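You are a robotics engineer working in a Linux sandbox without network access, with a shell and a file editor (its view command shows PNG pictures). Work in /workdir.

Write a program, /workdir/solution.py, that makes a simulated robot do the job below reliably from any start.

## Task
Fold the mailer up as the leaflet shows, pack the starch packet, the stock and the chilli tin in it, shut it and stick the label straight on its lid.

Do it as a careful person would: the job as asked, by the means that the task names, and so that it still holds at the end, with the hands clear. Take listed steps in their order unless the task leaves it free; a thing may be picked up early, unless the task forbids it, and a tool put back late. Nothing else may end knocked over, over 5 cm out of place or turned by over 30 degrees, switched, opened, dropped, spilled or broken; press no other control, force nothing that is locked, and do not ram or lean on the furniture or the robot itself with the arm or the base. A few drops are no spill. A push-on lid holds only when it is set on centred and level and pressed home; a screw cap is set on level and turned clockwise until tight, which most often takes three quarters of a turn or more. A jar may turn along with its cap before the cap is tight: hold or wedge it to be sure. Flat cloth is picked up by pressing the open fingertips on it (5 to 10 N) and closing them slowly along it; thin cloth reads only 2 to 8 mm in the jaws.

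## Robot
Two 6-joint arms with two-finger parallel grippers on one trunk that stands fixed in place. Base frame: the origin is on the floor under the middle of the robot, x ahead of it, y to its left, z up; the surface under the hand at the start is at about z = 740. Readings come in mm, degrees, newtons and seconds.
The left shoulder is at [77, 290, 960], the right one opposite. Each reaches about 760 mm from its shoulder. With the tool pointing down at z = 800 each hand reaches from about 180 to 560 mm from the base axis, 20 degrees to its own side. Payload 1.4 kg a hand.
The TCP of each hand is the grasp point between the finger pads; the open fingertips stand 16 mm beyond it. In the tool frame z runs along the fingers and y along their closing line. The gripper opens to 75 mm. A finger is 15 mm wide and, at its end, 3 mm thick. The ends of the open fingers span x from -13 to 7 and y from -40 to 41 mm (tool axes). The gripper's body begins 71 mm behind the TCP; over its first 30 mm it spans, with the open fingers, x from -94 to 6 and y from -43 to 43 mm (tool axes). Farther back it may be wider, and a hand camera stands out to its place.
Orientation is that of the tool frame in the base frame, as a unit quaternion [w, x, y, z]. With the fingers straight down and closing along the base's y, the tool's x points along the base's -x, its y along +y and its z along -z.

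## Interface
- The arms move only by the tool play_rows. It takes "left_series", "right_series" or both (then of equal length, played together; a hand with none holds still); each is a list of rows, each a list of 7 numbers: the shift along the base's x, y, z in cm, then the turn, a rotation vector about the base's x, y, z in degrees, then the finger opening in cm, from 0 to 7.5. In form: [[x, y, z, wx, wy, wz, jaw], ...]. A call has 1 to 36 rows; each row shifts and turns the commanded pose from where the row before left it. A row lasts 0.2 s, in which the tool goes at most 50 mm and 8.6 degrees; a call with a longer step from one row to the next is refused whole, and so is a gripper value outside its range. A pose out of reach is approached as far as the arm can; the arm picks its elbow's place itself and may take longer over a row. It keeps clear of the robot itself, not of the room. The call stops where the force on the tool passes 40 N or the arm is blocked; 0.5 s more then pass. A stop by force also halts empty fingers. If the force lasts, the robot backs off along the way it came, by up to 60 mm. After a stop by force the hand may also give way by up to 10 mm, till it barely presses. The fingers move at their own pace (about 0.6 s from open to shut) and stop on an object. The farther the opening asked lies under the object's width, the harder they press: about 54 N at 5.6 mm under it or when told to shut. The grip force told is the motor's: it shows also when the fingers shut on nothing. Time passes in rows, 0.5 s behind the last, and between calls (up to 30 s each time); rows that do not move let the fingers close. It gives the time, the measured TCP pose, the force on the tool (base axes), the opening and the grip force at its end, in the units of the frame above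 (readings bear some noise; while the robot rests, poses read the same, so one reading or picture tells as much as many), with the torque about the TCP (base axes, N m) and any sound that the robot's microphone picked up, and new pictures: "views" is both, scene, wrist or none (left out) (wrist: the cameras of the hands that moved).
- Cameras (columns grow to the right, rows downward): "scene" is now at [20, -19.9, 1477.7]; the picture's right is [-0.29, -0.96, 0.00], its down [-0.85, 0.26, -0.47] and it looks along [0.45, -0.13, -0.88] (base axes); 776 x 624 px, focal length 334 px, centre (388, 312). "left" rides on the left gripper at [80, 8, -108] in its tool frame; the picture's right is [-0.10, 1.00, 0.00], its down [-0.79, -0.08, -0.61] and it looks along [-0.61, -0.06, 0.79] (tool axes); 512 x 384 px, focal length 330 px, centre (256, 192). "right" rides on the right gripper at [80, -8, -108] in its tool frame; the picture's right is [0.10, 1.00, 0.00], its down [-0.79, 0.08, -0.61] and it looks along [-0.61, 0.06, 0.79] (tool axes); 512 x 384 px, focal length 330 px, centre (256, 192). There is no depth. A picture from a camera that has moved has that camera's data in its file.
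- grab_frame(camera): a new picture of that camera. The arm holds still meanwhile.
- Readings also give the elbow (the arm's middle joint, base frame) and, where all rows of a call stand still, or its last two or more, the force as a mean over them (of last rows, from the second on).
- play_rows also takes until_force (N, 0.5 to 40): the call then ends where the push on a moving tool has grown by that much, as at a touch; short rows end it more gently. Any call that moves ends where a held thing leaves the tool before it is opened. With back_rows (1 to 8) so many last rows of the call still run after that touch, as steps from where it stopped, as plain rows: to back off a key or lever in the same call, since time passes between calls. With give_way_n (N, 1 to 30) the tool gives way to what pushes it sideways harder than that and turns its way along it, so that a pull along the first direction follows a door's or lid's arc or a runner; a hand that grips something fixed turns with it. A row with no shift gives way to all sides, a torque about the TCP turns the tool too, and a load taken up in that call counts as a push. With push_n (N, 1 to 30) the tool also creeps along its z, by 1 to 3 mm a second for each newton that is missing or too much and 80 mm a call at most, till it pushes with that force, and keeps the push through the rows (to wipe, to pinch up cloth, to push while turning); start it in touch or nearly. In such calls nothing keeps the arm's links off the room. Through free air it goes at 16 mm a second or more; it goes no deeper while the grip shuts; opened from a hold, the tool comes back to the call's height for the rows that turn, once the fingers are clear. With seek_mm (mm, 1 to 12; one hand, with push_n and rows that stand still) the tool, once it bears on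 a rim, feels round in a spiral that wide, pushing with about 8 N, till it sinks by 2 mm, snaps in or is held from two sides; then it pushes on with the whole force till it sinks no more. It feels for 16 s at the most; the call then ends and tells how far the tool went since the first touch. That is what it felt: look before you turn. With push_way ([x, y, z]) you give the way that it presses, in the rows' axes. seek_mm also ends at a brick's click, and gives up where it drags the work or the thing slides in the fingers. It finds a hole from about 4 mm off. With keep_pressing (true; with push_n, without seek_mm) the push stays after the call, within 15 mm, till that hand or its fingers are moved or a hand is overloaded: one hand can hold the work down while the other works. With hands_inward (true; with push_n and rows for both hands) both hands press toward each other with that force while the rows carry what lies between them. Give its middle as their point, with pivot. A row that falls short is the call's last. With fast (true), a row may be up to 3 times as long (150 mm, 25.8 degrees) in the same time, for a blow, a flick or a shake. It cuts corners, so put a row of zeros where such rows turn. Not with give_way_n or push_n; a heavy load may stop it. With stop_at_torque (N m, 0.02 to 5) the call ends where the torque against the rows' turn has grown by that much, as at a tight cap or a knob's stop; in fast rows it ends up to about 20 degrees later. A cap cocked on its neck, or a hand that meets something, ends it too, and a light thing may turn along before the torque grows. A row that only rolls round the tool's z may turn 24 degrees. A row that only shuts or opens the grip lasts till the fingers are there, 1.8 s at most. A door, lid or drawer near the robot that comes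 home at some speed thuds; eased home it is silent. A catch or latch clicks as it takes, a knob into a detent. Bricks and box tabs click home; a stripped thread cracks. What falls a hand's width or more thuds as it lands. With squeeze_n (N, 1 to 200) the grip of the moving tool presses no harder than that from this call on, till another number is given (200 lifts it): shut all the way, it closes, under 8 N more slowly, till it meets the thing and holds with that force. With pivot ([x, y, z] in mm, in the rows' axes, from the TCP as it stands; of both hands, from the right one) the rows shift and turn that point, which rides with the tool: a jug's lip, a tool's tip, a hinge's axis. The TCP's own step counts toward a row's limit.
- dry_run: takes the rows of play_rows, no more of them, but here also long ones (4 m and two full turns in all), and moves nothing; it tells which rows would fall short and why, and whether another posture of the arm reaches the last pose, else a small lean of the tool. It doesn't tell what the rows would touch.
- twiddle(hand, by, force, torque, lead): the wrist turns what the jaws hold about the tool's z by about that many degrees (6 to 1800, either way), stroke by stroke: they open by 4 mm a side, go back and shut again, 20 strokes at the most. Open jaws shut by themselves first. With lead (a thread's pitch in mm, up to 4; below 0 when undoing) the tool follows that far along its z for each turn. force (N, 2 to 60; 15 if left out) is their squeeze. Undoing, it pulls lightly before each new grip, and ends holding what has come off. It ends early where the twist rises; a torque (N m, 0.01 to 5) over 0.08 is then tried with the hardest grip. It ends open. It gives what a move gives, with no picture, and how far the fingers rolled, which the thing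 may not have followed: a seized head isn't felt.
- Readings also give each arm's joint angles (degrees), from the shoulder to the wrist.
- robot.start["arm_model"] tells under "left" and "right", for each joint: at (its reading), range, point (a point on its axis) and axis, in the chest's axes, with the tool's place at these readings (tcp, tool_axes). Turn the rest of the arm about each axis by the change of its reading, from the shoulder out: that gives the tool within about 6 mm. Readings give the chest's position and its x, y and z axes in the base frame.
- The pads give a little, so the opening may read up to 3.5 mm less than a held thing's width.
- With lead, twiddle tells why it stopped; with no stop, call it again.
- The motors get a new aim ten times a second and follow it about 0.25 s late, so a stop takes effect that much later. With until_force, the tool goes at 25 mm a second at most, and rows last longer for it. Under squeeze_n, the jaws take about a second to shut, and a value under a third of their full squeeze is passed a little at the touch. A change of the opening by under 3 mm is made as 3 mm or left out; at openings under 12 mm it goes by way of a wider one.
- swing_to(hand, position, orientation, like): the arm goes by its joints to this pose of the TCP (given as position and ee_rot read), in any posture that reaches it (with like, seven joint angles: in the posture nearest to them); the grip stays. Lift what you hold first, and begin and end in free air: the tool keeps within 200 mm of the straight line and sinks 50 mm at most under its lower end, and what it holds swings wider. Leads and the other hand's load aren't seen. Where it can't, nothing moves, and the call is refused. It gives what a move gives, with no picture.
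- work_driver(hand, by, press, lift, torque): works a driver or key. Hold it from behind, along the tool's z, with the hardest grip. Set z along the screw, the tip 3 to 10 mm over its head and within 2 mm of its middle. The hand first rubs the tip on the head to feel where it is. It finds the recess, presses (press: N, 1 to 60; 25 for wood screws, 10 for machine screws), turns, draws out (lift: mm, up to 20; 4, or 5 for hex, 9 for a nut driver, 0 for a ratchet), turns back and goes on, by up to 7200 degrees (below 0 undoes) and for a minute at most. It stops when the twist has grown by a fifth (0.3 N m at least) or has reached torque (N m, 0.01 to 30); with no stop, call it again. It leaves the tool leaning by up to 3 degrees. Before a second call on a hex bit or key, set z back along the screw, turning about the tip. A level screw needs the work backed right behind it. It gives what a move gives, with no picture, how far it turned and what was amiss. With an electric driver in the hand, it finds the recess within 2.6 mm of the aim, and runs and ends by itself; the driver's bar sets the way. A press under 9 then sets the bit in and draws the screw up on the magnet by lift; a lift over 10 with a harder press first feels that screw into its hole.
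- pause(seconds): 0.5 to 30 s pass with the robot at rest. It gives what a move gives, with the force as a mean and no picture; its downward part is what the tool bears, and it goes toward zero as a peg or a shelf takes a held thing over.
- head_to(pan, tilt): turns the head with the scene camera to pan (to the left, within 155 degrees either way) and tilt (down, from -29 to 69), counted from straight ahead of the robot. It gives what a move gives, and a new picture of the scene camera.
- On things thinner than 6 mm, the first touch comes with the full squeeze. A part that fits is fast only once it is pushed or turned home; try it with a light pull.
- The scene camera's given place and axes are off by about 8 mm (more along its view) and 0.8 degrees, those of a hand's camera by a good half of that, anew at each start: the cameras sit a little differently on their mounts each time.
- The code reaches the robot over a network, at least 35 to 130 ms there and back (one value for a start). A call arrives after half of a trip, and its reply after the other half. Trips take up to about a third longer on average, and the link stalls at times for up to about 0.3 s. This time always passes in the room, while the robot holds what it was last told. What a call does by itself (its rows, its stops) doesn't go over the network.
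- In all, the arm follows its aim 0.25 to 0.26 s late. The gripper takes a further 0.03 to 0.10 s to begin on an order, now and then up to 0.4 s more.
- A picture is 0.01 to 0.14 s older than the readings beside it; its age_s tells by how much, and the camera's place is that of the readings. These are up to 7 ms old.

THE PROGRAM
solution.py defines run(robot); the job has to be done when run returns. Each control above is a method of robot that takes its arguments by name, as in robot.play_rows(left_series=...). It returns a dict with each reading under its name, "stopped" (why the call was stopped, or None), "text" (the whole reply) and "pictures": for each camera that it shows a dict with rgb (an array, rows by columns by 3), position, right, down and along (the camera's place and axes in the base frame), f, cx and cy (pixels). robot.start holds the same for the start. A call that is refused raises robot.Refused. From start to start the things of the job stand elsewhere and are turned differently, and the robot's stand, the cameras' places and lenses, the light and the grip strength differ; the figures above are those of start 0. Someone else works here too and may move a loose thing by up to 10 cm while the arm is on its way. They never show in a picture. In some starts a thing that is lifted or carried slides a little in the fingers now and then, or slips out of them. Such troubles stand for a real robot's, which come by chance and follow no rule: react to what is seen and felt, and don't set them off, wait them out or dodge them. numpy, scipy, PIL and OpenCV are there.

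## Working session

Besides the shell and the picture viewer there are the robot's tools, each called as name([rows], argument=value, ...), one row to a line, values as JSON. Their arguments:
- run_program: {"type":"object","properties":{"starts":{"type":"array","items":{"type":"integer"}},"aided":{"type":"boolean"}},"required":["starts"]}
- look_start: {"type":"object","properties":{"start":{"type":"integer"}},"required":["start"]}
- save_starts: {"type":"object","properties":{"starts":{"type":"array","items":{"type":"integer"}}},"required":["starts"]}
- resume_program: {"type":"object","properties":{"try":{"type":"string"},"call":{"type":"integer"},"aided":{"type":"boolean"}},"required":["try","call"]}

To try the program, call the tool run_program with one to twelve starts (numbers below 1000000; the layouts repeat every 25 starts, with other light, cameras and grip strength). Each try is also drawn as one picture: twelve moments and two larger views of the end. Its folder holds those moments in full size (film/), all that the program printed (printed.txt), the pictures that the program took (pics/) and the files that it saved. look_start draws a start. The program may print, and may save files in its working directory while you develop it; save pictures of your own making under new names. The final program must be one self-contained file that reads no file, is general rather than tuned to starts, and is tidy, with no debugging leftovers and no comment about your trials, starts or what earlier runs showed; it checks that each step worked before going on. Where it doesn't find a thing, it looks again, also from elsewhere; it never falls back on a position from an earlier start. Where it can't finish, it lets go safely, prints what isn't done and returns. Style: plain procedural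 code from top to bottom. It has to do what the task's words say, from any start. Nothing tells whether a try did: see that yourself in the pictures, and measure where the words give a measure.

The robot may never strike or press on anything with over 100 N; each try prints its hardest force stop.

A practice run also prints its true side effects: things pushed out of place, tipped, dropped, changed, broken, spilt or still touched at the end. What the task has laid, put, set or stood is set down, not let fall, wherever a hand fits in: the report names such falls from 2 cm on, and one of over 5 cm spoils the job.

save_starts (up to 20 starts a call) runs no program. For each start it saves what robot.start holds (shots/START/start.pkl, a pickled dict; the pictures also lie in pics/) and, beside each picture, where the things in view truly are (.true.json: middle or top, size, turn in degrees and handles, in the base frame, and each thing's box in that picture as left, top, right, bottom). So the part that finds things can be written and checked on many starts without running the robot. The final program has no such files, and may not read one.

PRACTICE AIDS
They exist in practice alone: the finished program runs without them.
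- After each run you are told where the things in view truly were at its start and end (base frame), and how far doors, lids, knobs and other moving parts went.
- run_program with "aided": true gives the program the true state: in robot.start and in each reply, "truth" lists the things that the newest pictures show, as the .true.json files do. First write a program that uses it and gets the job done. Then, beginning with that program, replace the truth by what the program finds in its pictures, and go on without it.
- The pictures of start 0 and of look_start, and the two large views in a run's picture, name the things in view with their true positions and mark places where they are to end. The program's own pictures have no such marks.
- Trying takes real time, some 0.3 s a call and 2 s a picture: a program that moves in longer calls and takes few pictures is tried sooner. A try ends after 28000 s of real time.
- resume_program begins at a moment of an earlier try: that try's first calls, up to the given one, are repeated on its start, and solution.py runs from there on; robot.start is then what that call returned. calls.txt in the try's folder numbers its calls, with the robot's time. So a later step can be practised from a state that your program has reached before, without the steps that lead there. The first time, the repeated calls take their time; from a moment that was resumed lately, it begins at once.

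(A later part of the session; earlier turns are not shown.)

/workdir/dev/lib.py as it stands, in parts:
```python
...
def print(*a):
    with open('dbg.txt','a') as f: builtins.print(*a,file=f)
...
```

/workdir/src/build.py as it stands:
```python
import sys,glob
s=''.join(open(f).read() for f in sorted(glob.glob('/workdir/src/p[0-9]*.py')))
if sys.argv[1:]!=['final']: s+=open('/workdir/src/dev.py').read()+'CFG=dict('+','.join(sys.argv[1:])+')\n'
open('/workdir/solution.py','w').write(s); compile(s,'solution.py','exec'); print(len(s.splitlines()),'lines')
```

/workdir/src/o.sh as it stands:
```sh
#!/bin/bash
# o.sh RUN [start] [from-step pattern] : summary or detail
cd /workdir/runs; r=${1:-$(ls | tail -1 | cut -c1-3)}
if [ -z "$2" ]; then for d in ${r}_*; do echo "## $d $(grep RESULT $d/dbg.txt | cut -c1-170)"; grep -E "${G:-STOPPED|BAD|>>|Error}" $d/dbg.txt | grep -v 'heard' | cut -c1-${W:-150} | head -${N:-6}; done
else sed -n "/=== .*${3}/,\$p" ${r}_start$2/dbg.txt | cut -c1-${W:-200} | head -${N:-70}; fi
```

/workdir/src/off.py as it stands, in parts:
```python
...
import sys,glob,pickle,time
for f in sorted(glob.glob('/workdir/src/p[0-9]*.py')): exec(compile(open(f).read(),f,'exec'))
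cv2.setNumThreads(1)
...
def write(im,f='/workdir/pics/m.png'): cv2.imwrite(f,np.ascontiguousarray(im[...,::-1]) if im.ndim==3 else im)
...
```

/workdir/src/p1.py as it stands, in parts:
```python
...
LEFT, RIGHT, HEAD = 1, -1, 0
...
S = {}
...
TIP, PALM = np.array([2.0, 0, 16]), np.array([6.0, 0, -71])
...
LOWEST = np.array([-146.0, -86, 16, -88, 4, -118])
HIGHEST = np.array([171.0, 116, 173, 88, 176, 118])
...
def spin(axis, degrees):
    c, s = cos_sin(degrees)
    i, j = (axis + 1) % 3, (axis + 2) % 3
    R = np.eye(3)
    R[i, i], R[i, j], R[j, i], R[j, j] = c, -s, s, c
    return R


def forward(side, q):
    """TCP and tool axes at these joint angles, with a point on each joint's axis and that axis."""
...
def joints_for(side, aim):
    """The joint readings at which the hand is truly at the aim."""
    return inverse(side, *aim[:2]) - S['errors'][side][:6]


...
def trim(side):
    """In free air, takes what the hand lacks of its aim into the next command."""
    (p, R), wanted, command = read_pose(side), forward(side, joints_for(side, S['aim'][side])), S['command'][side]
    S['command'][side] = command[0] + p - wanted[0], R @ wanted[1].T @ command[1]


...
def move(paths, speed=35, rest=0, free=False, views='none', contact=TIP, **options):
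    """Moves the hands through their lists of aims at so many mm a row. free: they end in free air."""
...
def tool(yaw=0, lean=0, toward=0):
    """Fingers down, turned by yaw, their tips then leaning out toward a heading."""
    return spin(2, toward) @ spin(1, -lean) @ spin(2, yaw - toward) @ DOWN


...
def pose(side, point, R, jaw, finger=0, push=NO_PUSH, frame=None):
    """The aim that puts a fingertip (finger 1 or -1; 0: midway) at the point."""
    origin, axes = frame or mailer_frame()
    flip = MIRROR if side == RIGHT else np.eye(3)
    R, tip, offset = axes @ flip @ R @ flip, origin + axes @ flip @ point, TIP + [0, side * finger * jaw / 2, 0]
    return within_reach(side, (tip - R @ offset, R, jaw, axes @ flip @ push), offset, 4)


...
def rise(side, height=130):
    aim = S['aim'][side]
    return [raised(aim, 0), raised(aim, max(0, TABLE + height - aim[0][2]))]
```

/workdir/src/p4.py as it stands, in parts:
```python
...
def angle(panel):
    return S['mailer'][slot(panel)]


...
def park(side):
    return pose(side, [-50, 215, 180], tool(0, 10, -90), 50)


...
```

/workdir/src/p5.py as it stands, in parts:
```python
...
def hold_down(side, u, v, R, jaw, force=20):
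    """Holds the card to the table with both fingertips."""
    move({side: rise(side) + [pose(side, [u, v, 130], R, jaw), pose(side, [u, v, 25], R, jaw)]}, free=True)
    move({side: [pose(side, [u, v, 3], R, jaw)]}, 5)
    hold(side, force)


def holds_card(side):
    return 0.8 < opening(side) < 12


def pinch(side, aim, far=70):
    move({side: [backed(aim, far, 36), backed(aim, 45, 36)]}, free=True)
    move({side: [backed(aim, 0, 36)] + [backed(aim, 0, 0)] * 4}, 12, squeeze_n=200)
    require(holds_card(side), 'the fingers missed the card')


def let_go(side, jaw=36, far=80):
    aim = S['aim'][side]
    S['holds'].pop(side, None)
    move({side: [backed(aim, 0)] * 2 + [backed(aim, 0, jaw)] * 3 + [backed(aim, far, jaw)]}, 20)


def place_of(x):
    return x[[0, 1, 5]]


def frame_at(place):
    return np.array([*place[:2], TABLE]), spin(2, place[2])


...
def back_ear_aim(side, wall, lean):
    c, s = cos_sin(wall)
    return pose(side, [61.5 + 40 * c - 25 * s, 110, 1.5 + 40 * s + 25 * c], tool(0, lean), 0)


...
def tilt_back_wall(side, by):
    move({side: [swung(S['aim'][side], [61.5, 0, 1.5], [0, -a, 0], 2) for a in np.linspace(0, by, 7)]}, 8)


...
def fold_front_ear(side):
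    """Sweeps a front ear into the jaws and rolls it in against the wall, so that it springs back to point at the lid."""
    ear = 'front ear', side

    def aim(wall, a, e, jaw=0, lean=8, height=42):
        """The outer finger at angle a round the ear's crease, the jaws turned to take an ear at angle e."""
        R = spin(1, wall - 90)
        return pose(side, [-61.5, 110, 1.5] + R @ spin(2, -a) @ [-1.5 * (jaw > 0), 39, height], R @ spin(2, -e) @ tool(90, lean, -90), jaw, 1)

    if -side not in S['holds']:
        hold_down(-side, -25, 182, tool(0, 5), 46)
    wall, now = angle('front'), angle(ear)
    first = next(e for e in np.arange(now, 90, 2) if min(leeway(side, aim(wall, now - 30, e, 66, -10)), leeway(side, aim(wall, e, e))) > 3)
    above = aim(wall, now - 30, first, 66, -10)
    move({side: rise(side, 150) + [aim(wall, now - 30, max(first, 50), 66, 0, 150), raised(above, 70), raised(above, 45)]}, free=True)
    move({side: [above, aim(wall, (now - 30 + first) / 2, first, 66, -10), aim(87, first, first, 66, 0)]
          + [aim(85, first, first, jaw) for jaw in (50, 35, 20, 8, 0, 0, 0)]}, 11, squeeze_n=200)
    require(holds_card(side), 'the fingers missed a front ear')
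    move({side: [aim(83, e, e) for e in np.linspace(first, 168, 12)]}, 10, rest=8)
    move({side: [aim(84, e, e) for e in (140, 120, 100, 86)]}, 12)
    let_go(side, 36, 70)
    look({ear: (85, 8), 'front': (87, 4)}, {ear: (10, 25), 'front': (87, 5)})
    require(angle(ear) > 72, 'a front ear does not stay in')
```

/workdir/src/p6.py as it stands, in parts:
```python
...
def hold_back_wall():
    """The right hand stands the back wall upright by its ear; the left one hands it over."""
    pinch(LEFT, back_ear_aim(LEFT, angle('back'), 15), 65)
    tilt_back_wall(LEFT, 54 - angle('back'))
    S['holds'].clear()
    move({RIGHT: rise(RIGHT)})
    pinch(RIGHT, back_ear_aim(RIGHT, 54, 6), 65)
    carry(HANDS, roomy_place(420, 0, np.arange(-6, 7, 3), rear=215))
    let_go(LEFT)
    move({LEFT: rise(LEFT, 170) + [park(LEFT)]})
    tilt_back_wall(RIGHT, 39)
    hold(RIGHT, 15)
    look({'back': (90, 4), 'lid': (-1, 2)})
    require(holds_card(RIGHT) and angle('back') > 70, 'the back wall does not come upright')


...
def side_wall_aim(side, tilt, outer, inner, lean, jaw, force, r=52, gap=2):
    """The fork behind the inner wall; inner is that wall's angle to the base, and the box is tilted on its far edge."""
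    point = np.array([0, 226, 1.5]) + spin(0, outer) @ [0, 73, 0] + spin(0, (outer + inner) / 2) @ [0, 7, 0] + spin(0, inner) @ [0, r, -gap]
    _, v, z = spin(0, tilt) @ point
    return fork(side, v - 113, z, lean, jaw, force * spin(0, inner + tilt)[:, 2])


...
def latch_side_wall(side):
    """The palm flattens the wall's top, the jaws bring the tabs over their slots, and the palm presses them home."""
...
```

```bash
cd /workdir && N=60 W=170 src/o.sh 067 21 "stand the back"; N=32 W=170 src/o.sh 067 17 "raise the front"
```

```text
=== stand the back wall upright: call 109 t=316.3
#110 hold_back_wall/pinch:714 L[68 113 88]e[0 0 0]F[-5 1 0]w36 M[-1 -3 0]
#111 hold_back_wall/pinch:715 L[77 114 44]e[-3 0 -1]F[-3 1 1]w2.3 M[-1 -3 0]
#112 hold_back_wall/tilt_back_wall:829 L[61 112 48]e[-3 -1 -1]F[2 -1 2]w1.9 M[-1 -3 0]
#113 hold_back_wall:909 R[-22 -181 114]e[0 1 0]F[0 -1 -2]w46 M[-1 -3 0] BW=52
#114 hold_back_wall/pinch:714 R[62 -106 94]e[0 1 0]F[1 0 1]w36 M[-1 -3 0]
#115 hold_back_wall/pinch:715 R[66 -110 49]e[-1 -2 1]F[0 0 3]w2.3 M[-1 -2 0]
#116 hold_back_wall/carry:742 L[63 113 47]e[-3 1 -1]F[-2 0 2]w1.9 R[65 -109 50]e[0 -1 1]F[3 2 2]w1.9 M[49 0 3]
#117 hold_back_wall/let_go:722 L[24 111 114]e[2 -2 0]F[3 -1 -1]w36 M[-1 -3 0]
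#118 hold_back_wall:913 L[-47 217 181]e[0 -1 1]F[-2 0 -1]w51 M[-1 -3 0]
#119 hold_back_wall/tilt_back_wall:829 R[32 -110 41]e[-1 -1 0]F[1 1 3]w2.3 M[0 -2 0] BW=91
#120 hold_back_wall/hold:699 R[28 -111 36]e[-5 -2 -4]F[0 1 15]w1.9 M[0 -2 0]
#121 hold_back_wall/look:621 L[-48 216 181]e[1 -1 1]F[-2 -1 0]w51 M[0 -2 0]
   see q=0.70 at [422.  55.   1.] err[1.7 1.7 0.2]  0.5s
=== fold the left side wall: call 121 t=345.2
#122 fold_side_wall/ease_lid:932 L[19 -4 234]e[-1 -1 -4]F[1 2 2]w0.0 M[-2 -2 0]
#123 fold_side_wall/ease_lid:933 L[72 -2 241]e[3 2 3]F[3 -1 0]w0.0 M[-2 -2 0] LID=-8
#124 fold_side_wall/ease_lid:934 L[-16 151 243]e[2 -1 5]F[1 -2 -2]w0.0 M[-2 -2 0]
#125 ease_lid/look:621 L[-48 217 183]e[1 1 3]F[0 -1 0]w50 M[-2 -2 0]
   see q=0.67 at [423.  54.   0.] err[2.4 1.1 0. ]  0.7s
#126 fold_side_wall/roll_side_wall:970 L[-54 231 183]e[0 2 3]F[-2 0 -1]w50 R[29 -117 31]e[-6 -2 -5]F[-4 -3 19]w2.3 M[-1 -15 -1]t30 RBE=88 RO=30
#127 fold_side_wall/roll_side_wall:971 L[8 315 122]e[0 0 0]F[0 1 2]w62 M[2 -14 -2]t30
#128 fold_side_wall/roll_side_wall:973 L[5 231 121]e[0 0 0]F[3 2 -1]w62 M[3 -14 -3]t30
#129 fold_side_wall/roll_side_wall:975 L[8 186 69]e[-3 0 0]F[-1 2 2]w65 R[29 -113 36]e[-3 -2 -4]F[-4 -3 18]w2.3 M[3 2 -2] LO=60 LT=5 LI=5 RO=13
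#130 fold_side_wall/roll_side_wall:976 L[13 126 80]e[0 4 -2]F[2 5 -1]w65 M[3 2 -2] LO=85 LT=19 LI=15 LW=-3
#131 fold_side_wall/roll_side_wall:977 L[16 108 75]e[2 11 1]F[-1 3 3]w62 M[3 2 -2] LFE=90 LO=90 LT=36 LI=55
#132 fold_side_wall/roll_side_wall:978 L[11 104 25]e[-3 5 -2]F[-1 -2 2]w28 M[3 2 -2] LI=123
#133 fold_side_wall/latch_side_wall:986 L[17 104 21]e[-2 1 8]F[-7 1 12]w29 M[4 2 -2] LO=90 LI=124
#134 fold_side_wall/latch_side_wall:989 L[13 106 13]e[-6 4 0]F[-8 -2 31]w27 M[4 2 -2] LO=89 LT=52 LI=111
#135 fold_side_wall/latch_side_wall:990 L[18 112 21]e[0 5 5]F[-4 2 5]w8.7 M[4 2 -2] LO=90 LT=59 LI=121
#136 fold_side_wall/latch_side_wall:991 L[14 112 12]e[-5 4 -1]F[-6 -2 31]w15 M[4 2 -2] LO=90 LT=69 LI=106
#137 fold_side_wall/latch_side_wall:989 L[15 106 12]e[-4 3 -1]F[-6 1 31]w28 M[4 2 -2] LO=89 LT=76 LI=88
#138 fold_side_wall/latch_side_wall:990 L[18 112 21]e[1 4 5]F[1 -2 3]w8.7 M[4 2 -3] LO=90 LT=69 LI=111
#139 fold_side_wall/latch_side_wall:991 L[11 112 11]e[-6 4 -2]F[-4 0 31]w15 M[4 2 -3] LT=70 LI=108
#140 fold_side_wall/latch_side_wall:989 L[13 106 12]e[-4 3 -1]F[-6 0 32]w28 M[4 2 -3] LO=90
#141 fold_side_wall/latch_side_wall:990 L[19 112 21]e[2 4 5]F[-1 1 4]w8.7 M[4 2 -3] LO=90 LT=68 LI=112
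#142 fold_side_wall/latch_side_wall:991 L[11 113 11]e[-5 4 -2]F[-6 -1 33]w15 M[5 1 -3] LO=90 LT=70 LI=108
#143 fold_side_wall/latch_side_wall:989 L[14 106 12]e[-3 3 -1]F[-6 1 32]w28 M[5 2 -3]
#144 fold_side_wall/latch_side_wall:990 L[19 112 21]e[3 3 5]F[0 1 4]w8.7 M[5 1 -3] LO=90 LT=69 LI=111
#145 fold_side_wall/latch_side_wall:991 L[12 113 11]e[-4 4 -2]F[-5 0 33]w15 M[5 1 -3] LT=70 LI=109
#146 fold_side_wall/latch_side_wall:992 L[20 111 22]e[4 2 6]F[-2 1 3]w15 M[5 1 -3] LT=69 LI=110
#147 latch_side_wall/let_go:722 L[-21 108 72]e[4 1 2]F[4 -1 -1]w40 M[3 1 -2] LO=80 LT=44 LI=76
#148 fold_side_wall:1002 L[-24 106 157]e[1 -1 1]F[-1 2 -2]w40 M[3 1 -2] LI=71
#149 fold_side_wall/look:621 L[-60 211 181]e[0 -2 1]F[-3 -1 -1]w50 M[3 1 -2]
   see q=0.72 at [427.  55.  -0.] err[ 2.  -0.8  1.4] LT-11 RO-11 1.7s

#150 <module>:74 L[-60 211 181]e[0 -1 1]F[-3 1 -1]w50 R[31 -111 36]e[-1 -2 -4]F[-1 -1 16]w2.3 M[-2 1 -1]
RESULT FAILED fold the left side wall: Trouble('a side wall does not lock')
=== raise the front wall: call 67 t=195.8
#68 raise_front_wall/pinch:714 R[48 -108 84]e[-4 0 2]F[-3 -2 1]w35 M[0 -2 0]
#69 raise_front_wall/pinch:715 L[-39 216 179]e[0 2 -1]F[-2 0 0]w50 R[81 -110 46]e[4 2 0]F[-1 -1 1]w2.0 M[-1 0 1]
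#70 raise_front_wall/tilt_back_wall:829 L[-43 216 179]e[0 2 -1]F[-2 1 0]w50 R[92 -109 37]e[4 2 1]F[-4 -2 2]w2.0 M[3 0 1]t20
#71 raise_front_wall:860 L[-114 93 81]e[1 1 2]F[1 -2 1]w59 M[3 0 1]t20
#72 raise_front_wall:861 L[-78 91 51]e[-2 0 -2]F[0 0 1]w59 M[3 0 1]t20
#73 raise_front_wall/tilt_back_wall:829 R[88 -109 40]e[4 3 1]F[4 1 2]w2.0 M[3 1 1]t17
#74 raise_front_wall/let_go:722 L[-83 91 50]e[-2 0 -2]F[0 0 2]w59 R[56 -110 112]e[3 2 -3]F[1 0 -1]w36 M[8 1 1]t29 BW=34
#75 raise_front_wall:865 R[16 -56 43]e[3 4 0]F[3 1 1]w44 M[8 1 1]t29
#76 raise_front_wall:866 L[-77 91 50]e[-2 0 -2]F[0 -2 1]w59 R[18 -59 17]e[-1 0 4]F[4 2 3]w44 M[2 1 1]t17
#77 raise_front_wall:867 L[-78 91 48]e[-1 4 -5]F[-3 1 -5]w59 R[17 -61 -2]e[-5 -1 -5]F[2 1 27]w44 M[2 2 -1] FW=37
#78 raise_front_wall/hold:699 R[17 -61 -2]e[-5 -1 -5]F[2 1 27]w44 M[2 2 -1]
#79 raise_front_wall/fold:759 L[-72 91 59]e[-2 4 -8]F[-2 0 -7]w59 M[3 2 -1] FW=47
#80 raise_front_wall/fold:759 L[-58 90 71]e[-4 4 -11]F[-3 1 -6]w59 M[4 3 -2] FW=71
#81 raise_front_wall/fold:759 L[-13 67 106]e[21 -19 23]F[-1 2 2]w59 M[4 3 -2] FW=52
#82 raise_front_wall/fold:759 L[-22 103 56]e[-7 16 -17]F[1 -1 1]w59 M[4 3 -2] FW=49
#83 raise_front_wall/fold:759 L[-2 82 57]e[1 -5 -6]F[-1 2 2]w59 M[4 3 -2]
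#84 raise_front_wall/hold:699 R[18 -59 1]e[-2 2 -2]F[2 2 12]w44 M[4 3 -2]
#85 raise_front_wall/fold:759 L[-8 96 27]e[-12 9 -26]F[-1 0 -1]w59 M[4 3 -2]
#86 raise_front_wall/fold:759 L[14 79 32]e[4 -9 -9]F[-2 -1 1]w59 M[4 3 -2]
#87 raise_front_wall/fold:759 L[12 85 21]e[-3 -3 -8]F[-4 -1 11]w59 M[4 3 -2]
#88 raise_front_wall:872 L[-103 84 116]e[0 0 -2]F[1 0 -2]w59 R[18 -60 0]e[-2 0 -3]F[1 1 23]w44 M[4 3 -2]
#89 raise_front_wall/look:621 L[-61 210 177]e[1 0 -3]F[-4 0 -1]w50 M[4 3 -2]
   see q=0.68 at [401.  17.  -2.] err[-1.   1.5  0.2]  2.2s

#90 <module>:74 L[-61 210 178]e[1 0 -2]F[-3 0 -2]w50 R[18 -60 0]e[-2 0 -3]F[1 1 24]w44 M[1 -2 0]
RESULT FAILED raise the front wall: Trouble('the front wall does not stay up')
```

```bash
cd /workdir && python3 - <<'E'
import re
def sub(f,a,b):
    s=open(f).read(); assert s.count(a)==1,(f,a,s.count(a)); open(f,'w').write(s.replace(a,b))
sub('src/p1.py',"forward(side, joints_for(side, S['aim'][side])), S['command'][side]","forward(side, np.clip(joints_for(side, S['aim'][side]), LOWEST, HIGHEST)), S['command'][side]")
sub('src/p4.py',"""    return pose(side, [-50, 215, 180], tool(0, 10, -90), 50)
""","""    place = np.clip(place_of(S['mailer']), [340, -150, -20], [440, 150, 20])
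    return pose(side, [-50, 215, 180], tool(0, 10, -90), 50, frame=frame_at(place))
""")
sub('src/p6.py',"tilt_back_wall(RIGHT, 39)","tilt_back_wall(RIGHT, 43)")
sub('src/p6.py',"""    pinch(LEFT, back_ear_aim(LEFT, angle('back'), 15), 65)
""","""    if RIGHT not in S['holds']:
        hold_by_side_panel(RIGHT)
    move({LEFT: rise(LEFT)})
    pinch(LEFT, back_ear_aim(LEFT, angle('back'), 15), 65)
""")
sub('src/p5.py',"        hold_down(-side, -25, 182, tool(0, 5), 46)\n","        hold_by_side_panel(-side)\n")
sub('src/p5.py',"def holds_card(side):","""def hold_by_side_panel(side):
    hold_down(side, -25, 182, tool(0, 5), 46)


def holds_card(side):""")
sub('src/p6.py',"spin(0, (outer + inner) / 2) @ [0, 7, 0]","spin(0, min(inner, outer + 85)) @ [0, 7, 0]")
E
N=40 W=170 src/o.sh 066 7 "right side wall"
cat > /tmp/pre.py <<'E'
side=LEFT
for st in [(72,92,55,64,1.5,20),(88,112,55,64,5,16),(90,135,50,64,7,15),(90,160,36,62,7,16),(90,180,14,60,6,22),(90,200,0,56,4,40),(90,220,0,48,3,50),(90,240,0,35,3),(90,250,0,28,2)]:
    move({side:[side_wall_aim(side,0,*st)]},5)
latch_side_wall(side)
E
python3 src/build.py "pre=open('/tmp/pre.py').read()" "first='end'" "pics=('module',)"; sed -i "s#open('/tmp/pre.py').read()#'''$(python3 -c "print(open('/tmp/pre.py').read().replace(chr(10),chr(92)*2+'n'))")'''#" solution.py; tail -1 solution.py | cut -c1-200
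```

```text
=== fold the right side wall: call 143 t=379.0
#144 fold_side_wall/roll_side_wall:969 L[-14 116 31]e[-5 2 -6]F[1 0 15]w8.8 R[-44 -230 184]e[1 3 4]F[-3 0 -1]w50 M[-1 16 0]t31 LO=90 RO=3
#145 fold_side_wall/roll_side_wall:970 R[22 -317 121]e[0 1 -2]F[0 -2 2]w64 M[-1 17 0]t32 LI=92
#146 fold_side_wall/roll_side_wall:972 R[22 -236 120]e[0 -3 0]F[1 -2 0]w64 M[-1 17 0]t32 RO=7
#147 fold_side_wall/roll_side_wall:974 L[-12 112 36]e[-3 2 -4]F[-2 0 18]w8.8 R[22 -187 67]e[0 -2 -3]F[1 -2 1]w64 M[-1 -1 0]t1 RO=57 RT=4 RI=3
#148 fold_side_wall/roll_side_wall:975 R[20 -124 80]e[-2 -1 -2]F[-1 -3 2]w64 M[-1 -1 0]t1 RFE=90 RO=90 RT=11 RI=8
#149 fold_side_wall/roll_side_wall:976 R[22 -108 67]e[0 -10 -7]F[-1 -2 2]w61 M[-1 -1 0] LT=88 LI=92 RT=90
#150 fold_side_wall/roll_side_wall:977 R[20 -104 28]e[-2 -9 -4]F[-1 0 2]w35 M[-1 -1 0] RT=99 RI=58
#151 fold_side_wall/roll_side_wall:978 R[19 -104 25]e[-2 0 1]F[-2 -2 9]w21 M[0 -1 0] RT=83 RI=84
#152 fold_side_wall/latch_side_wall:986 R[22 -107 26]e[-2 2 11]F[-4 -1 11]w18 M[0 0 0] RT=76 RI=94
#153 fold_side_wall/latch_side_wall:989 R[21 -107 25]e[-1 2 11]F[-7 -2 10]w18 M[1 0 0] RT=76
#154 fold_side_wall/latch_side_wall:990 R[17 -109 11]e[-12 0 -6]F[3 4 27]w18 M[1 0 0] RO=89 RT=77
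#155 fold_side_wall/latch_side_wall:991 R[16 -109 10]e[-12 0 -6]F[2 3 28]w18 M[1 0 0]
#156 fold_side_wall/latch_side_wall:992 R[24 -107 18]e[2 2 4]F[-5 -2 4]w19 M[1 0 0] RI=94
#157 fold_side_wall/latch_side_wall:989 R[24 -107 18]e[2 2 4]F[-4 -2 5]w18 M[1 0 0] RT=76 RI=95
#158 fold_side_wall/latch_side_wall:990 R[17 -108 10]e[-12 1 -7]F[4 3 27]w18 M[1 0 0]
#159 fold_side_wall/latch_side_wall:991 R[17 -107 11]e[-12 2 -6]F[5 3 27]w18 M[1 0 0]
#160 fold_side_wall/latch_side_wall:992 R[26 -107 20]e[4 2 6]F[-4 -1 7]w18 M[1 0 0] RO=90 RT=74 RI=97
#161 fold_side_wall/latch_side_wall:989 R[26 -107 20]e[4 2 6]F[-5 -2 5]w18 M[1 0 0]
#162 fold_side_wall/latch_side_wall:990 R[19 -108 10]e[-10 1 -7]F[4 3 27]w17 M[1 0 0] RT=75
#163 fold_side_wall/latch_side_wall:991 R[19 -108 10]e[-10 1 -7]F[4 4 28]w17 M[1 0 0]
#164 fold_side_wall/latch_side_wall:992 R[28 -107 19]e[6 2 5]F[-4 -3 4]w17 M[1 0 0] RT=74 RI=98
#165 fold_side_wall/latch_side_wall:989 R[26 -111 20]e[6 -1 6]F[-2 -2 4]w9 M[1 0 1] RT=70 RI=110
#166 fold_side_wall/latch_side_wall:990 R[19 -111 11]e[-8 -2 -6]F[6 5 27]w9 M[1 0 1] RT=83 RI=97
   >> heard click, click
#167 fold_side_wall/latch_side_wall:991 R[20 -110 11]e[-7 -1 -6]F[2 2 26]w15 M[1 0 1] RT=90 RI=90
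#168 fold_side_wall/latch_side_wall:992 R[27 -108 19]e[4 0 5]F[-1 0 2]w15 M[1 0 0]
#169 latch_side_wall/let_go:722 R[-18 -110 69]e[2 -1 -1]F[2 0 -2]w40 M[1 0 0]
#170 fold_side_wall:1002 R[-18 -109 156]e[2 0 0]F[0 -1 -3]w40 M[1 0 0]
#171 fold_side_wall/look:621 R[-49 -216 178]e[1 -1 -2]F[-4 -1 -1]w50 M[1 0 0]
   see q=0.77 at [407.   2.  -0.] err[ 0.6 -0.5  0.6] LT+5 1.3s
#172 fold_side_wall/carry:742 L[-12 110 38]e[0 3 -2]F[0 0 3]w8.8 R[-17 -215 178]e[1 -1 -2]F[-3 0 -1]w50 M[-37 0 0]
#173 fold_side_wall/let_go:722 L[-43 110 113]e[-2 3 -1]F[1 0 -1]w40 M[1 3 0] LT=87
#174 fold_side_wall:1009 L[-42 110 154]e[-1 2 -1]F[-2 2 -2]w40 M[1 3 0]
#175 fold_side_wall/look:621 L[-51 215 178]e[0 2 -2]F[-2 0 0]w51 R[-51 -216 180]e[-1 2 0]F[2 0 0]w50 M[1 3 0]
   see q=0.79 at [370.   2.   0.] err[-0.3 -0.3  0.3] LT+6 0.9s
RESULT DONE
1171 lines
CFG=dict(pre='''side=LEFT\nfor st in [(72,92,55,64,1.5,20),(88,112,55,64,5,16),(90,135,50,64,7,15),(90,160,36,62,7,16),(90,180,14,60,6,22),(90,200,0,56,4,40),(90,220,0,48,3,50),(90,240,0,35,3),(90,250
```

```bash
cd /workdir && cat > src/build.py <<'E'
import sys,glob
s=''.join(open(f).read() for f in sorted(glob.glob('/workdir/src/p[0-9]*.py')))
args=['pre='+repr(open('/tmp/pre.py').read()) if a=='pre' else a for a in sys.argv[1:]]
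if args!=['final']: s+=open('/workdir/src/dev.py').read()+'CFG=dict('+','.join(args)+')\n'
open('/workdir/solution.py','w').write(s); compile(s,'solution.py','exec'); print(len(s.splitlines()),'lines')
E
python3 src/build.py pre "first='end'" "pics=('module',)"
```

```text
1171 lines
```

resume_program(try="067_start21", call=129, aided=true)

```text
start 21: the program ran to its end; ended at 428 s after 24 calls; force stops 0; side effects: kit box right back ear is still touched; kit box left side is still touched; kit box left inner is still touched; picture: runs/068_start21/film.png
truly, at the start (base frame, mm): mailer middle [322.0, 75.0, 741.0], turned -80.0 degrees; starch packet middle [390.0, 477.0, 754.0], turned -94.0 degrees; mailer inside top [326.0, 75.0, 743.0], turned -80.0 degrees; stock middle [478.0, 465.0, 754.0], turned -94.0 degrees; chilli tin middle [299.0, 488.0, 754.0], turned -97.0 degrees; label middle [344.0, -311.0, 815.0], turned -73.0 degrees; label feeder middle [378.0, -301.0, 777.0], turned -73.0 degrees; mailer right inner wall middle [361.0, -151.0, 741.0], turned to 0.0 degrees (shut 90.0, open 0.0); mailer right wall top middle [354.0, -113.0, 741.0], turned to 0.0 degrees (shut 90.0, open 0.0); mailer left inner wall middle [283.0, 300.0, 741.0], turned to 0.0 degrees (shut 90.0, open 0.0); mailer left wall top middle [290.0, 262.0, 741.0], turned to 0.0 degrees (shut 90.0, open 0.0); mailer right outer wall middle [347.0, -73.0, 741.0], turned to 0.0 degrees (shut 90.0, open 0.0); mailer left outer wall middle [296.0, 222.0, 741.0], turned to 0.0 degrees (shut 90.0, open 0.0); mailer left front ear middle [203.0, 194.0, 741.0], turned to -0.0 degrees (shut 90.0, open 0.0); mailer right back ear middle [440.0, -45.0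, 741.0], turned to 0.0 degrees (shut 90.0, open 0.0); mailer left back ear middle [394.0, 227.0, 741.0], turned to 0.0 degrees (shut 90.0, open 0.0)
truly, at the end (base frame, mm): mailer middle [430.0, 50.0, 741.0], turned -91.0 degrees; starch packet middle [390.0, 477.0, 754.0], turned -94.0 degrees; mailer inside top [434.0, 50.0, 743.0], turned -91.0 degrees; chilli tin middle [299.0, 488.0, 754.0], turned -97.0 degrees; label middle [344.0, -311.0, 815.0], turned -73.0 degrees; mailer left wall top middle [433.0, 174.0, 816.0], turned to 44.9 degrees (shut 90.0, open 0.0); mailer left inner wall middle [432.0, 138.0, 806.0], turned to 75.4 degrees (shut 90.0, open 0.0); mailer left front ear middle [395.0, 162.0, 779.0], turned to 88.1 degrees (shut 90.0, open 0.0); mailer left outer wall middle [433.0, 170.0, 778.0], turned to 80.5 degrees (shut 90.0, open 0.0); mailer right front ear middle [390.0, -60.0, 779.0], turned to 86.7 degrees (shut 90.0, open 0.0); mailer right outer wall middle [426.0, -99.0, 750.0], turned to 13.2 degrees (shut 90.0, open 0.0); mailer right wall top middle [425.0, -137.0, 759.0], turned to -0.1 degrees (shut 90.0, open 0.0); mailer right lid wing middle [493.0, -80.0, 874.0], turned to 0.1 degrees (shut 90.0, open 0.0); mailer left lid wing middle [500.0, 178.0, 874.0], turned to -1.4 degrees (shut 90.0, open 0.0); mailer back wall middle [490.0, 49.0, 778.0], turned to 91.2 degrees (shut 90.0, open 0.0); mailer right inner wall middle [424.0, -175.0, 768.0], turned to 0.1 degrees (shut 90.0, open 0.0)
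truly, parts that move: mailer right inner wall turns from 90 (shut) to 0 (open) degrees: 0 at the start, 0 to 0.1 on the way, 0.1 at the end; mailer right wall top turns from 90 (shut) to 0 (open) degrees: 0 at the start, -0.1 to 0.1 on the way, -0.1 at the end; mailer left inner wall turns from 90 (shut) to 0 (open) degrees: 0 at the start, -0.2 to 111.2 on the way, 75.4 at the end; mailer left wall top turns from 90 (shut) to 0 (open) degrees: 0 at the start, -0.1 to 71.9 on the way, 44.9 at the end; mailer right outer wall turns from 90 (shut) to 0 (open) degrees: 0 at the start, 0 to 30.1 on the way, 13.2 at the end; mailer left outer wall turns from 90 (shut) to 0 (open) degrees: 0 at the start, -0.1 to 90.3 on the way, 80.5 at the end; mailer left front ear turns from 90 (shut) to 0 (open) degrees: -0 at the start, -78.8 to 163.7 on the way, 88.1 at the end; mailer right back ear turns from 90 (shut) to 0 (open) degrees: 0 at the start, -0.1 to 172 on the way, 90.1 at the end
DONE
```

```bash
cd /workdir; N=40 W=170 src/o.sh 068 21 "pre"
```

```text
=== pre
#130 <module>:3 L[10 152 72]e[-2 -2 0]F[1 2 -1]w65 R[28 -112 36]e[-4 -1 -5]F[-3 -2 16]w2.3 M[3 2 -2] FW=84 BW=91 LID=-8 LFE=88 LBE=90 LO=79 LT=5 LI=4 RFE=87 RBE=89 RO=13
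#131 <module>:3 L[15 127 72]e[2 2 2]F[2 5 3]w65 M[3 2 -2] LO=86 LT=23 LI=14 LW=-4
#132 <module>:3 L[14 118 68]e[1 0 2]F[0 5 4]w65 M[3 2 -2] LO=90 LT=35 LI=17 LW=-8
#133 <module>:3 L[15 119 70]e[2 3 3]F[1 6 6]w62 M[3 2 -2] LT=39 LI=31
#134 <module>:3 L[16 119 72]e[2 7 2]F[-1 3 6]w59 M[3 2 -2] LO=90 LT=51 LI=44 LW=-2
#135 <module>:3 L[16 100 61]e[2 6 -2]F[-1 1 2]w56 M[3 2 -2] LT=65 LI=54
#136 <module>:3 L[12 95 40]e[-3 6 -4]F[0 -1 4]w47 M[3 2 -2] LI=72
#137 <module>:3 L[10 103 28]e[-4 9 -3]F[0 -2 2]w35 M[3 2 -2] LI=90
#138 <module>:3 L[10 105 24]e[-4 6 -3]F[-1 -1 3]w28 M[3 2 -2] LI=96
#139 latch_side_wall:1015 L[16 104 19]e[-4 2 6]F[-4 1 11]w28 M[3 2 -2] LI=98
#140 latch_side_wall:1018 L[11 106 12]e[-8 4 -1]F[-5 0 31]w28 M[4 2 -2] LO=90 LT=71 LI=93
#141 latch_side_wall:1019 L[17 112 20]e[-2 4 4]F[-1 1 5]w8.7 M[4 2 -2] LT=69 LI=111
#142 latch_side_wall:1020 L[12 111 11]e[-6 3 -2]F[-5 -1 32]w15 M[4 2 -2] LT=71 LI=104
#143 latch_side_wall:1018 L[13 106 11]e[-6 4 -2]F[-8 0 33]w28 M[4 2 -2] LT=72 LI=103
#144 latch_side_wall:1019 L[17 112 20]e[0 4 4]F[-2 0 3]w8.7 M[4 2 -3] LT=69 LI=111
#145 latch_side_wall:1020 L[10 112 11]e[-6 4 -2]F[-6 1 32]w15 R[31 -112 36]e[-2 -1 -4]F[0 -2 16]w2.3 M[4 2 -3] LT=71 LI=103
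#146 latch_side_wall:1018 L[13 107 11]e[-4 4 -2]F[-7 1 33]w28 M[4 2 -3] LT=72 LI=103
#147 latch_side_wall:1019 L[18 112 21]e[2 4 5]F[-3 2 4]w9 M[5 2 -3] LT=69 LI=111
#148 latch_side_wall:1020 L[11 112 11]e[-5 4 -2]F[-2 -1 33]w15 M[5 2 -3] LT=71 LI=103
#149 latch_side_wall:1018 L[14 106 12]e[-2 3 -1]F[-6 0 30]w28 M[5 2 -3] LT=72 LI=103
#150 latch_side_wall:1019 L[19 113 21]e[3 4 5]F[0 1 4]w9 M[5 1 -3] LT=69 LI=111
#151 latch_side_wall:1020 L[12 113 11]e[-4 4 -2]F[-4 -1 31]w15 M[5 1 -3] LT=71 LI=103
#152 latch_side_wall:1021 L[19 111 21]e[4 2 5]F[0 -1 3]w15 M[5 1 -3] LT=71
#153 latch_side_wall/let_go:734 L[-21 108 70]e[2 0 1]F[3 -2 -2]w40 M[3 0 -1] LO=80 LT=45 LI=75
RESULT DONE
```

```bash
cd /workdir && python3 src/m.py 068_start21 130:138 l 3 0.8; ls runs/068_start21/film
```

```text
00_0s.png
01_37s.png
02_58s.png
03_86s.png
04_105s.png
05_136s.png
06_163s.png
07_207s.png
08_247s.png
09_306s.png
10_361s.png
11_428s.png
```

View /workdir/pics/m.png

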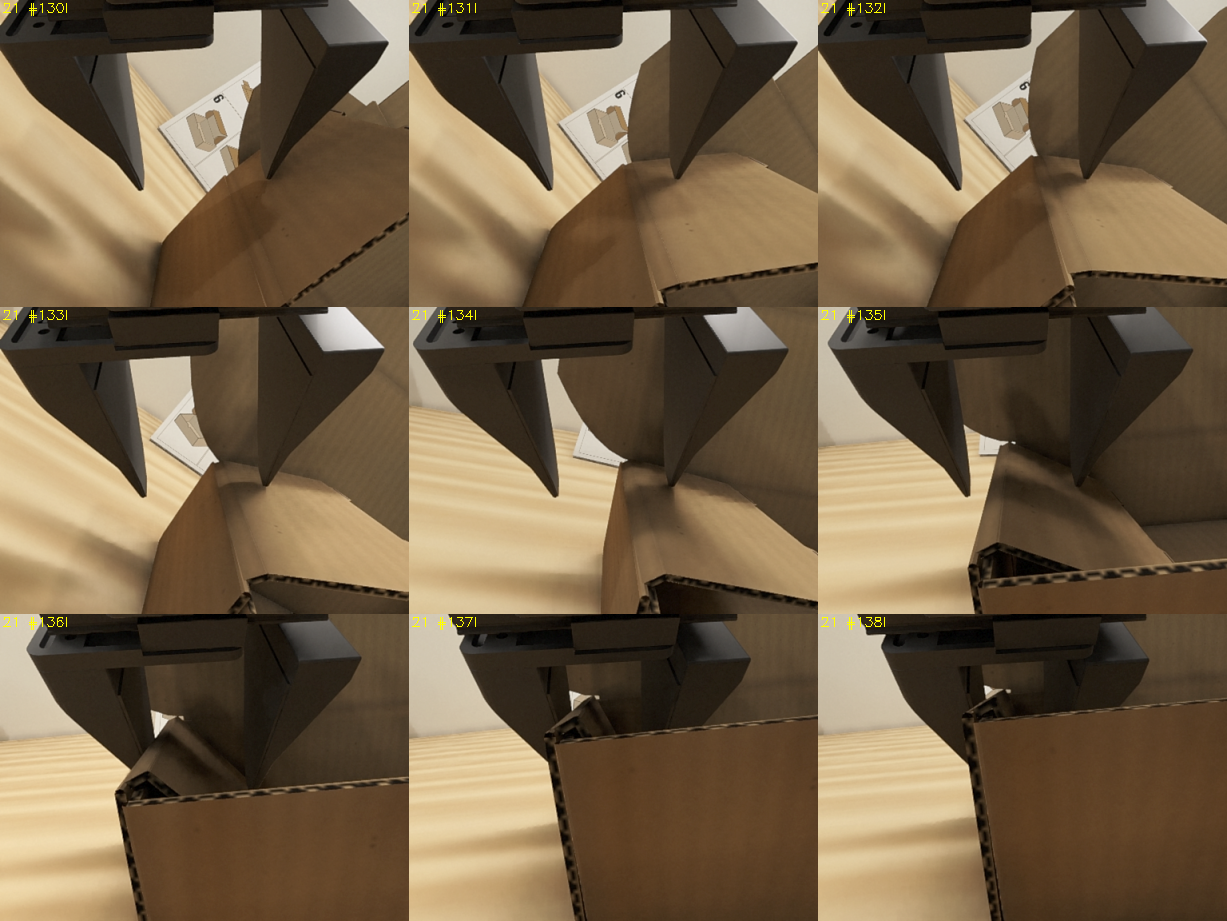

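```bash
cd /workdir && grep -n -A40 "#117 " runs/066_start7/dbg.txt | grep -v "^--" | cut -c1-150 | head -26; sed -n '/^def latch_side_wall/,/^def fold_side/p' runs/066_start7/solution.py
```

```text
10:#117 fold_side_wall/roll_side_wall:974 L[12 186 69]e[-1 0 0]F[0 1 2]w64 R[28 -111 37]e[-4 0 -3]F[-4 -2 17]w2.1 M[2 1 -2] LO=60 LT=5 LI=4 RO=13
11-#118 fold_side_wall/roll_side_wall:975 L[13 125 80]e[-2 2 -2]F[-2 4 0]w64 M[2 1 -2] LFE=89 LO=85 LT=19 LI=15 LW=-3
12-#119 fold_side_wall/roll_side_wall:976 L[15 107 73]e[0 8 -2]F[-3 4 5]w61 M[2 1 -2] LO=90 LT=36 LI=58
13-#120 fold_side_wall/roll_side_wall:977 L[15 103 30]e[-1 7 -2]F[1 -1 3]w35 M[2 1 -2] LFE=92 LBE=95 LI=116
14-#121 fold_side_wall/roll_side_wall:978 L[13 110 22]e[-2 6 -2]F[0 2 1]w8.8 M[2 1 -2] LBE=90 LT=56 LI=124
15-#122 fold_side_wall/latch_side_wall:986 L[18 109 18]e[0 1 3]F[-1 -1 4]w17 M[2 1 -2] LT=51 LI=122
16-#123 fold_side_wall/latch_side_wall:989 L[18 112 18]e[0 3 4]F[-2 2 3]w10 M[2 1 -2] LT=57
17-#124 fold_side_wall/latch_side_wall:990 L[12 111 12]e[-12 3 -4]F[3 -4 28]w9 M[2 1 -2] LO=90 LT=69 LI=111
18-#125 fold_side_wall/latch_side_wall:991 L[12 110 11]e[-12 1 -6]F[-1 0 26]w15 M[2 1 -2] LO=90 LT=72 LI=102
19-#126 fold_side_wall/latch_side_wall:992 L[20 110 18]e[2 1 4]F[-2 0 1]w15 M[2 1 -2] LT=66 LI=108
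20-#127 fold_side_wall/latch_side_wall:989 L[20 111 17]e[2 3 3]F[-4 2 4]w9 M[2 1 -2] LO=90 LI=113
21-#128 fold_side_wall/latch_side_wall:990 L[13 111 11]e[-12 2 -6]F[7 -4 29]w9 M[2 1 -2] LT=71 LI=109
22-#129 fold_side_wall/latch_side_wall:991 L[13 110 11]e[-11 1 -6]F[2 -1 28]w15 M[2 1 -2] LO=90 LT=70 LI=109
23-#130 fold_side_wall/latch_side_wall:992 L[20 109 19]e[2 1 5]F[0 0 2]w15 M[2 1 -2] LT=65 LI=109
24-#131 fold_side_wall/latch_side_wall:989 L[19 110 18]e[1 2 4]F[-4 2 3]w9 M[2 1 -2] LO=90 LI=115
25-#132 fold_side_wall/latch_side_wall:990 L[12 111 11]e[-12 2 -6]F[4 -3 29]w9 M[2 1 -2] LT=71 LI=109
26-#133 fold_side_wall/latch_side_wall:991 L[14 109 11]e[-10 0 -6]F[0 -1 25]w15 M[2 1 -2] LO=90 LT=89 LI=91
27-   >> heard click, click
28-#134 fold_side_wall/latch_side_wall:992 L[19 110 17]e[1 1 3]F[-3 2 1]w15 M[2 1 -2] LT=89 LI=91
29-#135 latch_side_wall/let_go:722 L[-24 107 70]e[0 0 0]F[3 -1 -2]w40 M[2 1 -2]
30-#136 fold_side_wall:1002 L[-22 106 156]e[2 -1 0]F[1 -2 -2]w40 M[2 1 -2]
31-#137 fold_side_wall/look:621 L[-57 212 181]e[1 0 1]F[-3 0 -1]w50 M[2 1 -2] FW=88
32-   see q=0.74 at [408.   2.  -0.] err[ 2.  -0.   0.6]  1.3s
33-#138 fold_side_wall/let_go:722 R[-22 -110 99]e[2 3 2]F[3 2 -1]w40 M[-2 1 -1]
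34-#139 fold_side_wall:1009 R[-23 -111 161]e[2 2 4]F[1 0 -2]w40 M[-2 1 -1]
35-#140 fold_side_wall/look:621 L[-49 213 180]e[1 0 0]F[-2 0 -1]w50 R[-45 -214 184]e[1 3 4]F[-3 0 0]w50 M[-2 1 -1]
def latch_side_wall(side):
    """The palm presses on the wall's top while the jaws squeeze lightly, until the tabs click into the base."""
    def aim(z, jaw, down=0):
        return pose(side, [23 + 0.3 * down, 109, z + 0.24 * down], tool(0, 37 + 0.26 * down), jaw, 0, [0, 0, -down])

    move({side: [aim(24, 17), aim(15, 17)]}, 4)
    for squeeze, down in ((7, 20), (12, 21), (5, 21), (20, 21)):
        if S['clicks'] < 2:
            move({side: [aim(14, 0)] * 6}, squeeze_n=squeeze)
            move({side: [aim(12, 0, down)]}, 4, rest=2)
            move({side: [aim(12, 15, down)] * 3})
            move({side: [aim(14, 16)]}, 15)
    let_go(side, 40, 70)


def fold_side_wall(side):
```

```bash
cd /workdir && cat > /tmp/pre.py <<'E'
side=LEFT
def aims(*stages): return [side_wall_aim(side, 0, *stage) for stage in stages]
move({side: aims((72, 92, 55, 64, 1.5, 24), (88, 112, 55, 64, 4, 20))}, 8)
move({side: aims((90, 135, 50, 64, 6, 18), (90, 160, 36, 62, 6, 18), (90, 180, 14, 60, 5.5, 24))}, 6)
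move({side: aims((90, 200, 0, 56, 4, 40), (90, 220, 0, 52, 3, 52), (90, 232, 0, 50, 2, 62))}, 4)
def aim(jaw, down, z=13):
    return pose(side, [26, 109 - max(0, jaw - 17) * 0.45, z], tool(0, 40), jaw, 0, [down / 12, 0, -down])
move({side: [aim(50, 0, 22), aim(50, 0)]}, 4)
move({side: [aim(50, 15)]}, 12, rest=1, contact=PALM)
move({side: [aim(50, 24)]}, 12, rest=3, contact=PALM)
move({side: [aim(40, 6), aim(28, 6)] + [aim(0, 6)] * 6}, 20, contact=PALM, squeeze_n=30)
move({side: [aim(0, 24)]}, 12, rest=1, contact=PALM)
move({side: [aim(15, 24)] * 3}, 12, rest=1, contact=PALM)
move({side: [aim(16, 0, 16)]}, 15, contact=PALM)
let_go(side, 40, 70)
E
python3 src/build.py pre "first='end'"
```

```text
1171 lines
```

resume_program(try="067_start21", call=129, aided=true)

```text
start 21: the program ran to its end; ended at 370 s after 1 calls; force stops 0; side effects: kit box right back ear is still touched; kit box left inner is still touched; picture: runs/069_start21/film.png
truly, at the start (base frame, mm): mailer middle [322.0, 75.0, 741.0], turned -80.0 degrees; starch packet middle [390.0, 477.0, 754.0], turned -94.0 degrees; mailer inside top [326.0, 75.0, 743.0], turned -80.0 degrees; stock middle [478.0, 465.0, 754.0], turned -94.0 degrees; chilli tin middle [299.0, 488.0, 754.0], turned -97.0 degrees; label middle [344.0, -311.0, 815.0], turned -73.0 degrees; label feeder middle [378.0, -301.0, 777.0], turned -73.0 degrees; mailer right inner wall middle [361.0, -151.0, 741.0], turned to 0.0 degrees (shut 90.0, open 0.0); mailer right wall top middle [354.0, -113.0, 741.0], turned to 0.0 degrees (shut 90.0, open 0.0); mailer left inner wall middle [283.0, 300.0, 741.0], turned to 0.0 degrees (shut 90.0, open 0.0); mailer left wall top middle [290.0, 262.0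, 741.0], turned to 0.0 degrees (shut 90.0, open 0.0); mailer right outer wall middle [347.0, -73.0, 741.0], turned to 0.0 degrees (shut 90.0, open 0.0); mailer left outer wall middle [296.0, 222.0, 741.0], turned to 0.0 degrees (shut 90.0, open 0.0); mailer left front ear middle [203.0, 194.0, 741.0], turned to -0.0 degrees (shut 90.0, open 0.0); mailer right back ear middle [440.0, -45.0, 741.0], turned to 0.0 degrees (shut 90.0, open 0.0); mailer left back ear middle [394.0, 227.0, 741.0], turned to 0.0 degrees (shut 90.0, open 0.0)
truly, at the end (base frame, mm): mailer middle [430.0, 52.0, 741.0], turned -92.0 degrees; starch packet middle [390.0, 477.0, 754.0], turned -94.0 degrees; mailer inside top [434.0, 52.0, 743.0], turned -92.0 degrees; chilli tin middle [299.0, 488.0, 754.0], turned -97.0 degrees; label middle [344.0, -311.0, 815.0], turned -73.0 degrees; mailer right back ear middle [458.0, -60.0, 776.0], turned to 88.7 degrees (shut 90.0, open 0.0); mailer left inner wall middle [437.0, 216.0, 845.0], turned to 4.6 degrees (shut 90.0, open 0.0); mailer left wall top middle [436.0, 203.0, 808.0], turned to 5.4 degrees (shut 90.0, open 0.0); mailer right front ear middle [389.0, -58.0, 779.0], turned to 86.7 degrees (shut 90.0, open 0.0); mailer right outer wall middle [424.0, -97.0, 750.0], turned to 13.4 degrees (shut 90.0, open 0.0); mailer left outer wall middle [436.0, 183.0, 773.0], turned to 60.1 degrees (shut 90.0, open 0.0); mailer right wall top middle [423.0, -136.0, 759.0], turned to -0.1 degrees (shut 90.0, open 0.0); mailer right lid wing middle [490.0, -80.0, 874.0], turned to 0.1 degrees (shut 90.0, open 0.0); mailer left front ear middle [398.0, 165.0, 779.0], turned to 86.4 degrees (shut 90.0, open 0.0); mailer left back ear middle [467.0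, 160.0, 776.0], turned to 90.0 degrees (shut 90.0, open 0.0); mailer left lid wing middle [500.0, 179.0, 874.0], turned to 1.0 degrees (shut 90.0, open 0.0)
truly, parts that move: mailer right inner wall turns from 90 (shut) to 0 (open) degrees: 0 at the start, 0 to 0 on the way, 0 at the end; mailer right wall top turns from 90 (shut) to 0 (open) degrees: 0 at the start, -0.1 to 0 on the way, -0.1 at the end; mailer left inner wall turns from 90 (shut) to 0 (open) degrees: 0 at the start, 0 to 4.6 on the way, 4.6 at the end; mailer left wall top turns from 90 (shut) to 0 (open) degrees: 0 at the start, 0 to 5.4 on the way, 5.4 at the end; mailer right outer wall turns from 90 (shut) to 0 (open) degrees: 0 at the start, 0 to 13.4 on the way, 13.4 at the end; mailer left outer wall turns from 90 (shut) to 0 (open) degrees: 0 at the start, 0 to 60.1 on the way, 60.1 at the end; mailer left front ear turns from 90 (shut) to 0 (open) degrees: -0 at the start, -0 to 86.4 on the way, 86.4 at the end; mailer right back ear turns from 90 (shut) to 0 (open) degrees: 0 at the start, 0 to 88.7 on the way, 88.7 at the end
FAILED pre: NameError("name 'side' is not defined")
```

```bash
cd /workdir; N=40 W=170 src/o.sh 069 21 "pre"
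```

```text
=== pre
Traceback (most recent call last):
  File "solution.py", line 1157, in run
    if 'pre' in CFG: name='pre'; dbg('=== pre'); exec(CFG['pre'])
                                                 ~~~~^^^^^^^^^^^^
  File "<string>", line 3, in <module>
  File "<string>", line 2, in aims
NameError: name 'side' is not defined. Did you mean: 'slice'?

#130 <module>:74 L[8 185 69]e[-3 0 -1]F[-1 2 1]w65 R[28 -112 36]e[-4 -1 -5]F[-3 -3 18]w2.3 M[3 2 -2] FW=84 BW=91 LID=-8 LFE=86 LBE=90 LO=60 LT=5 LI=5 RFE=87 RBE=89 RO=13
RESULT FAILED pre: NameError("name 'side' is not defined")
```

```bash
cd /workdir && sed -i "s/exec(CFG\['pre'\])/exec(CFG['pre'],globals())/" src/dev.py && python3 src/build.py pre "first='end'"
```

```text
1171 lines
```

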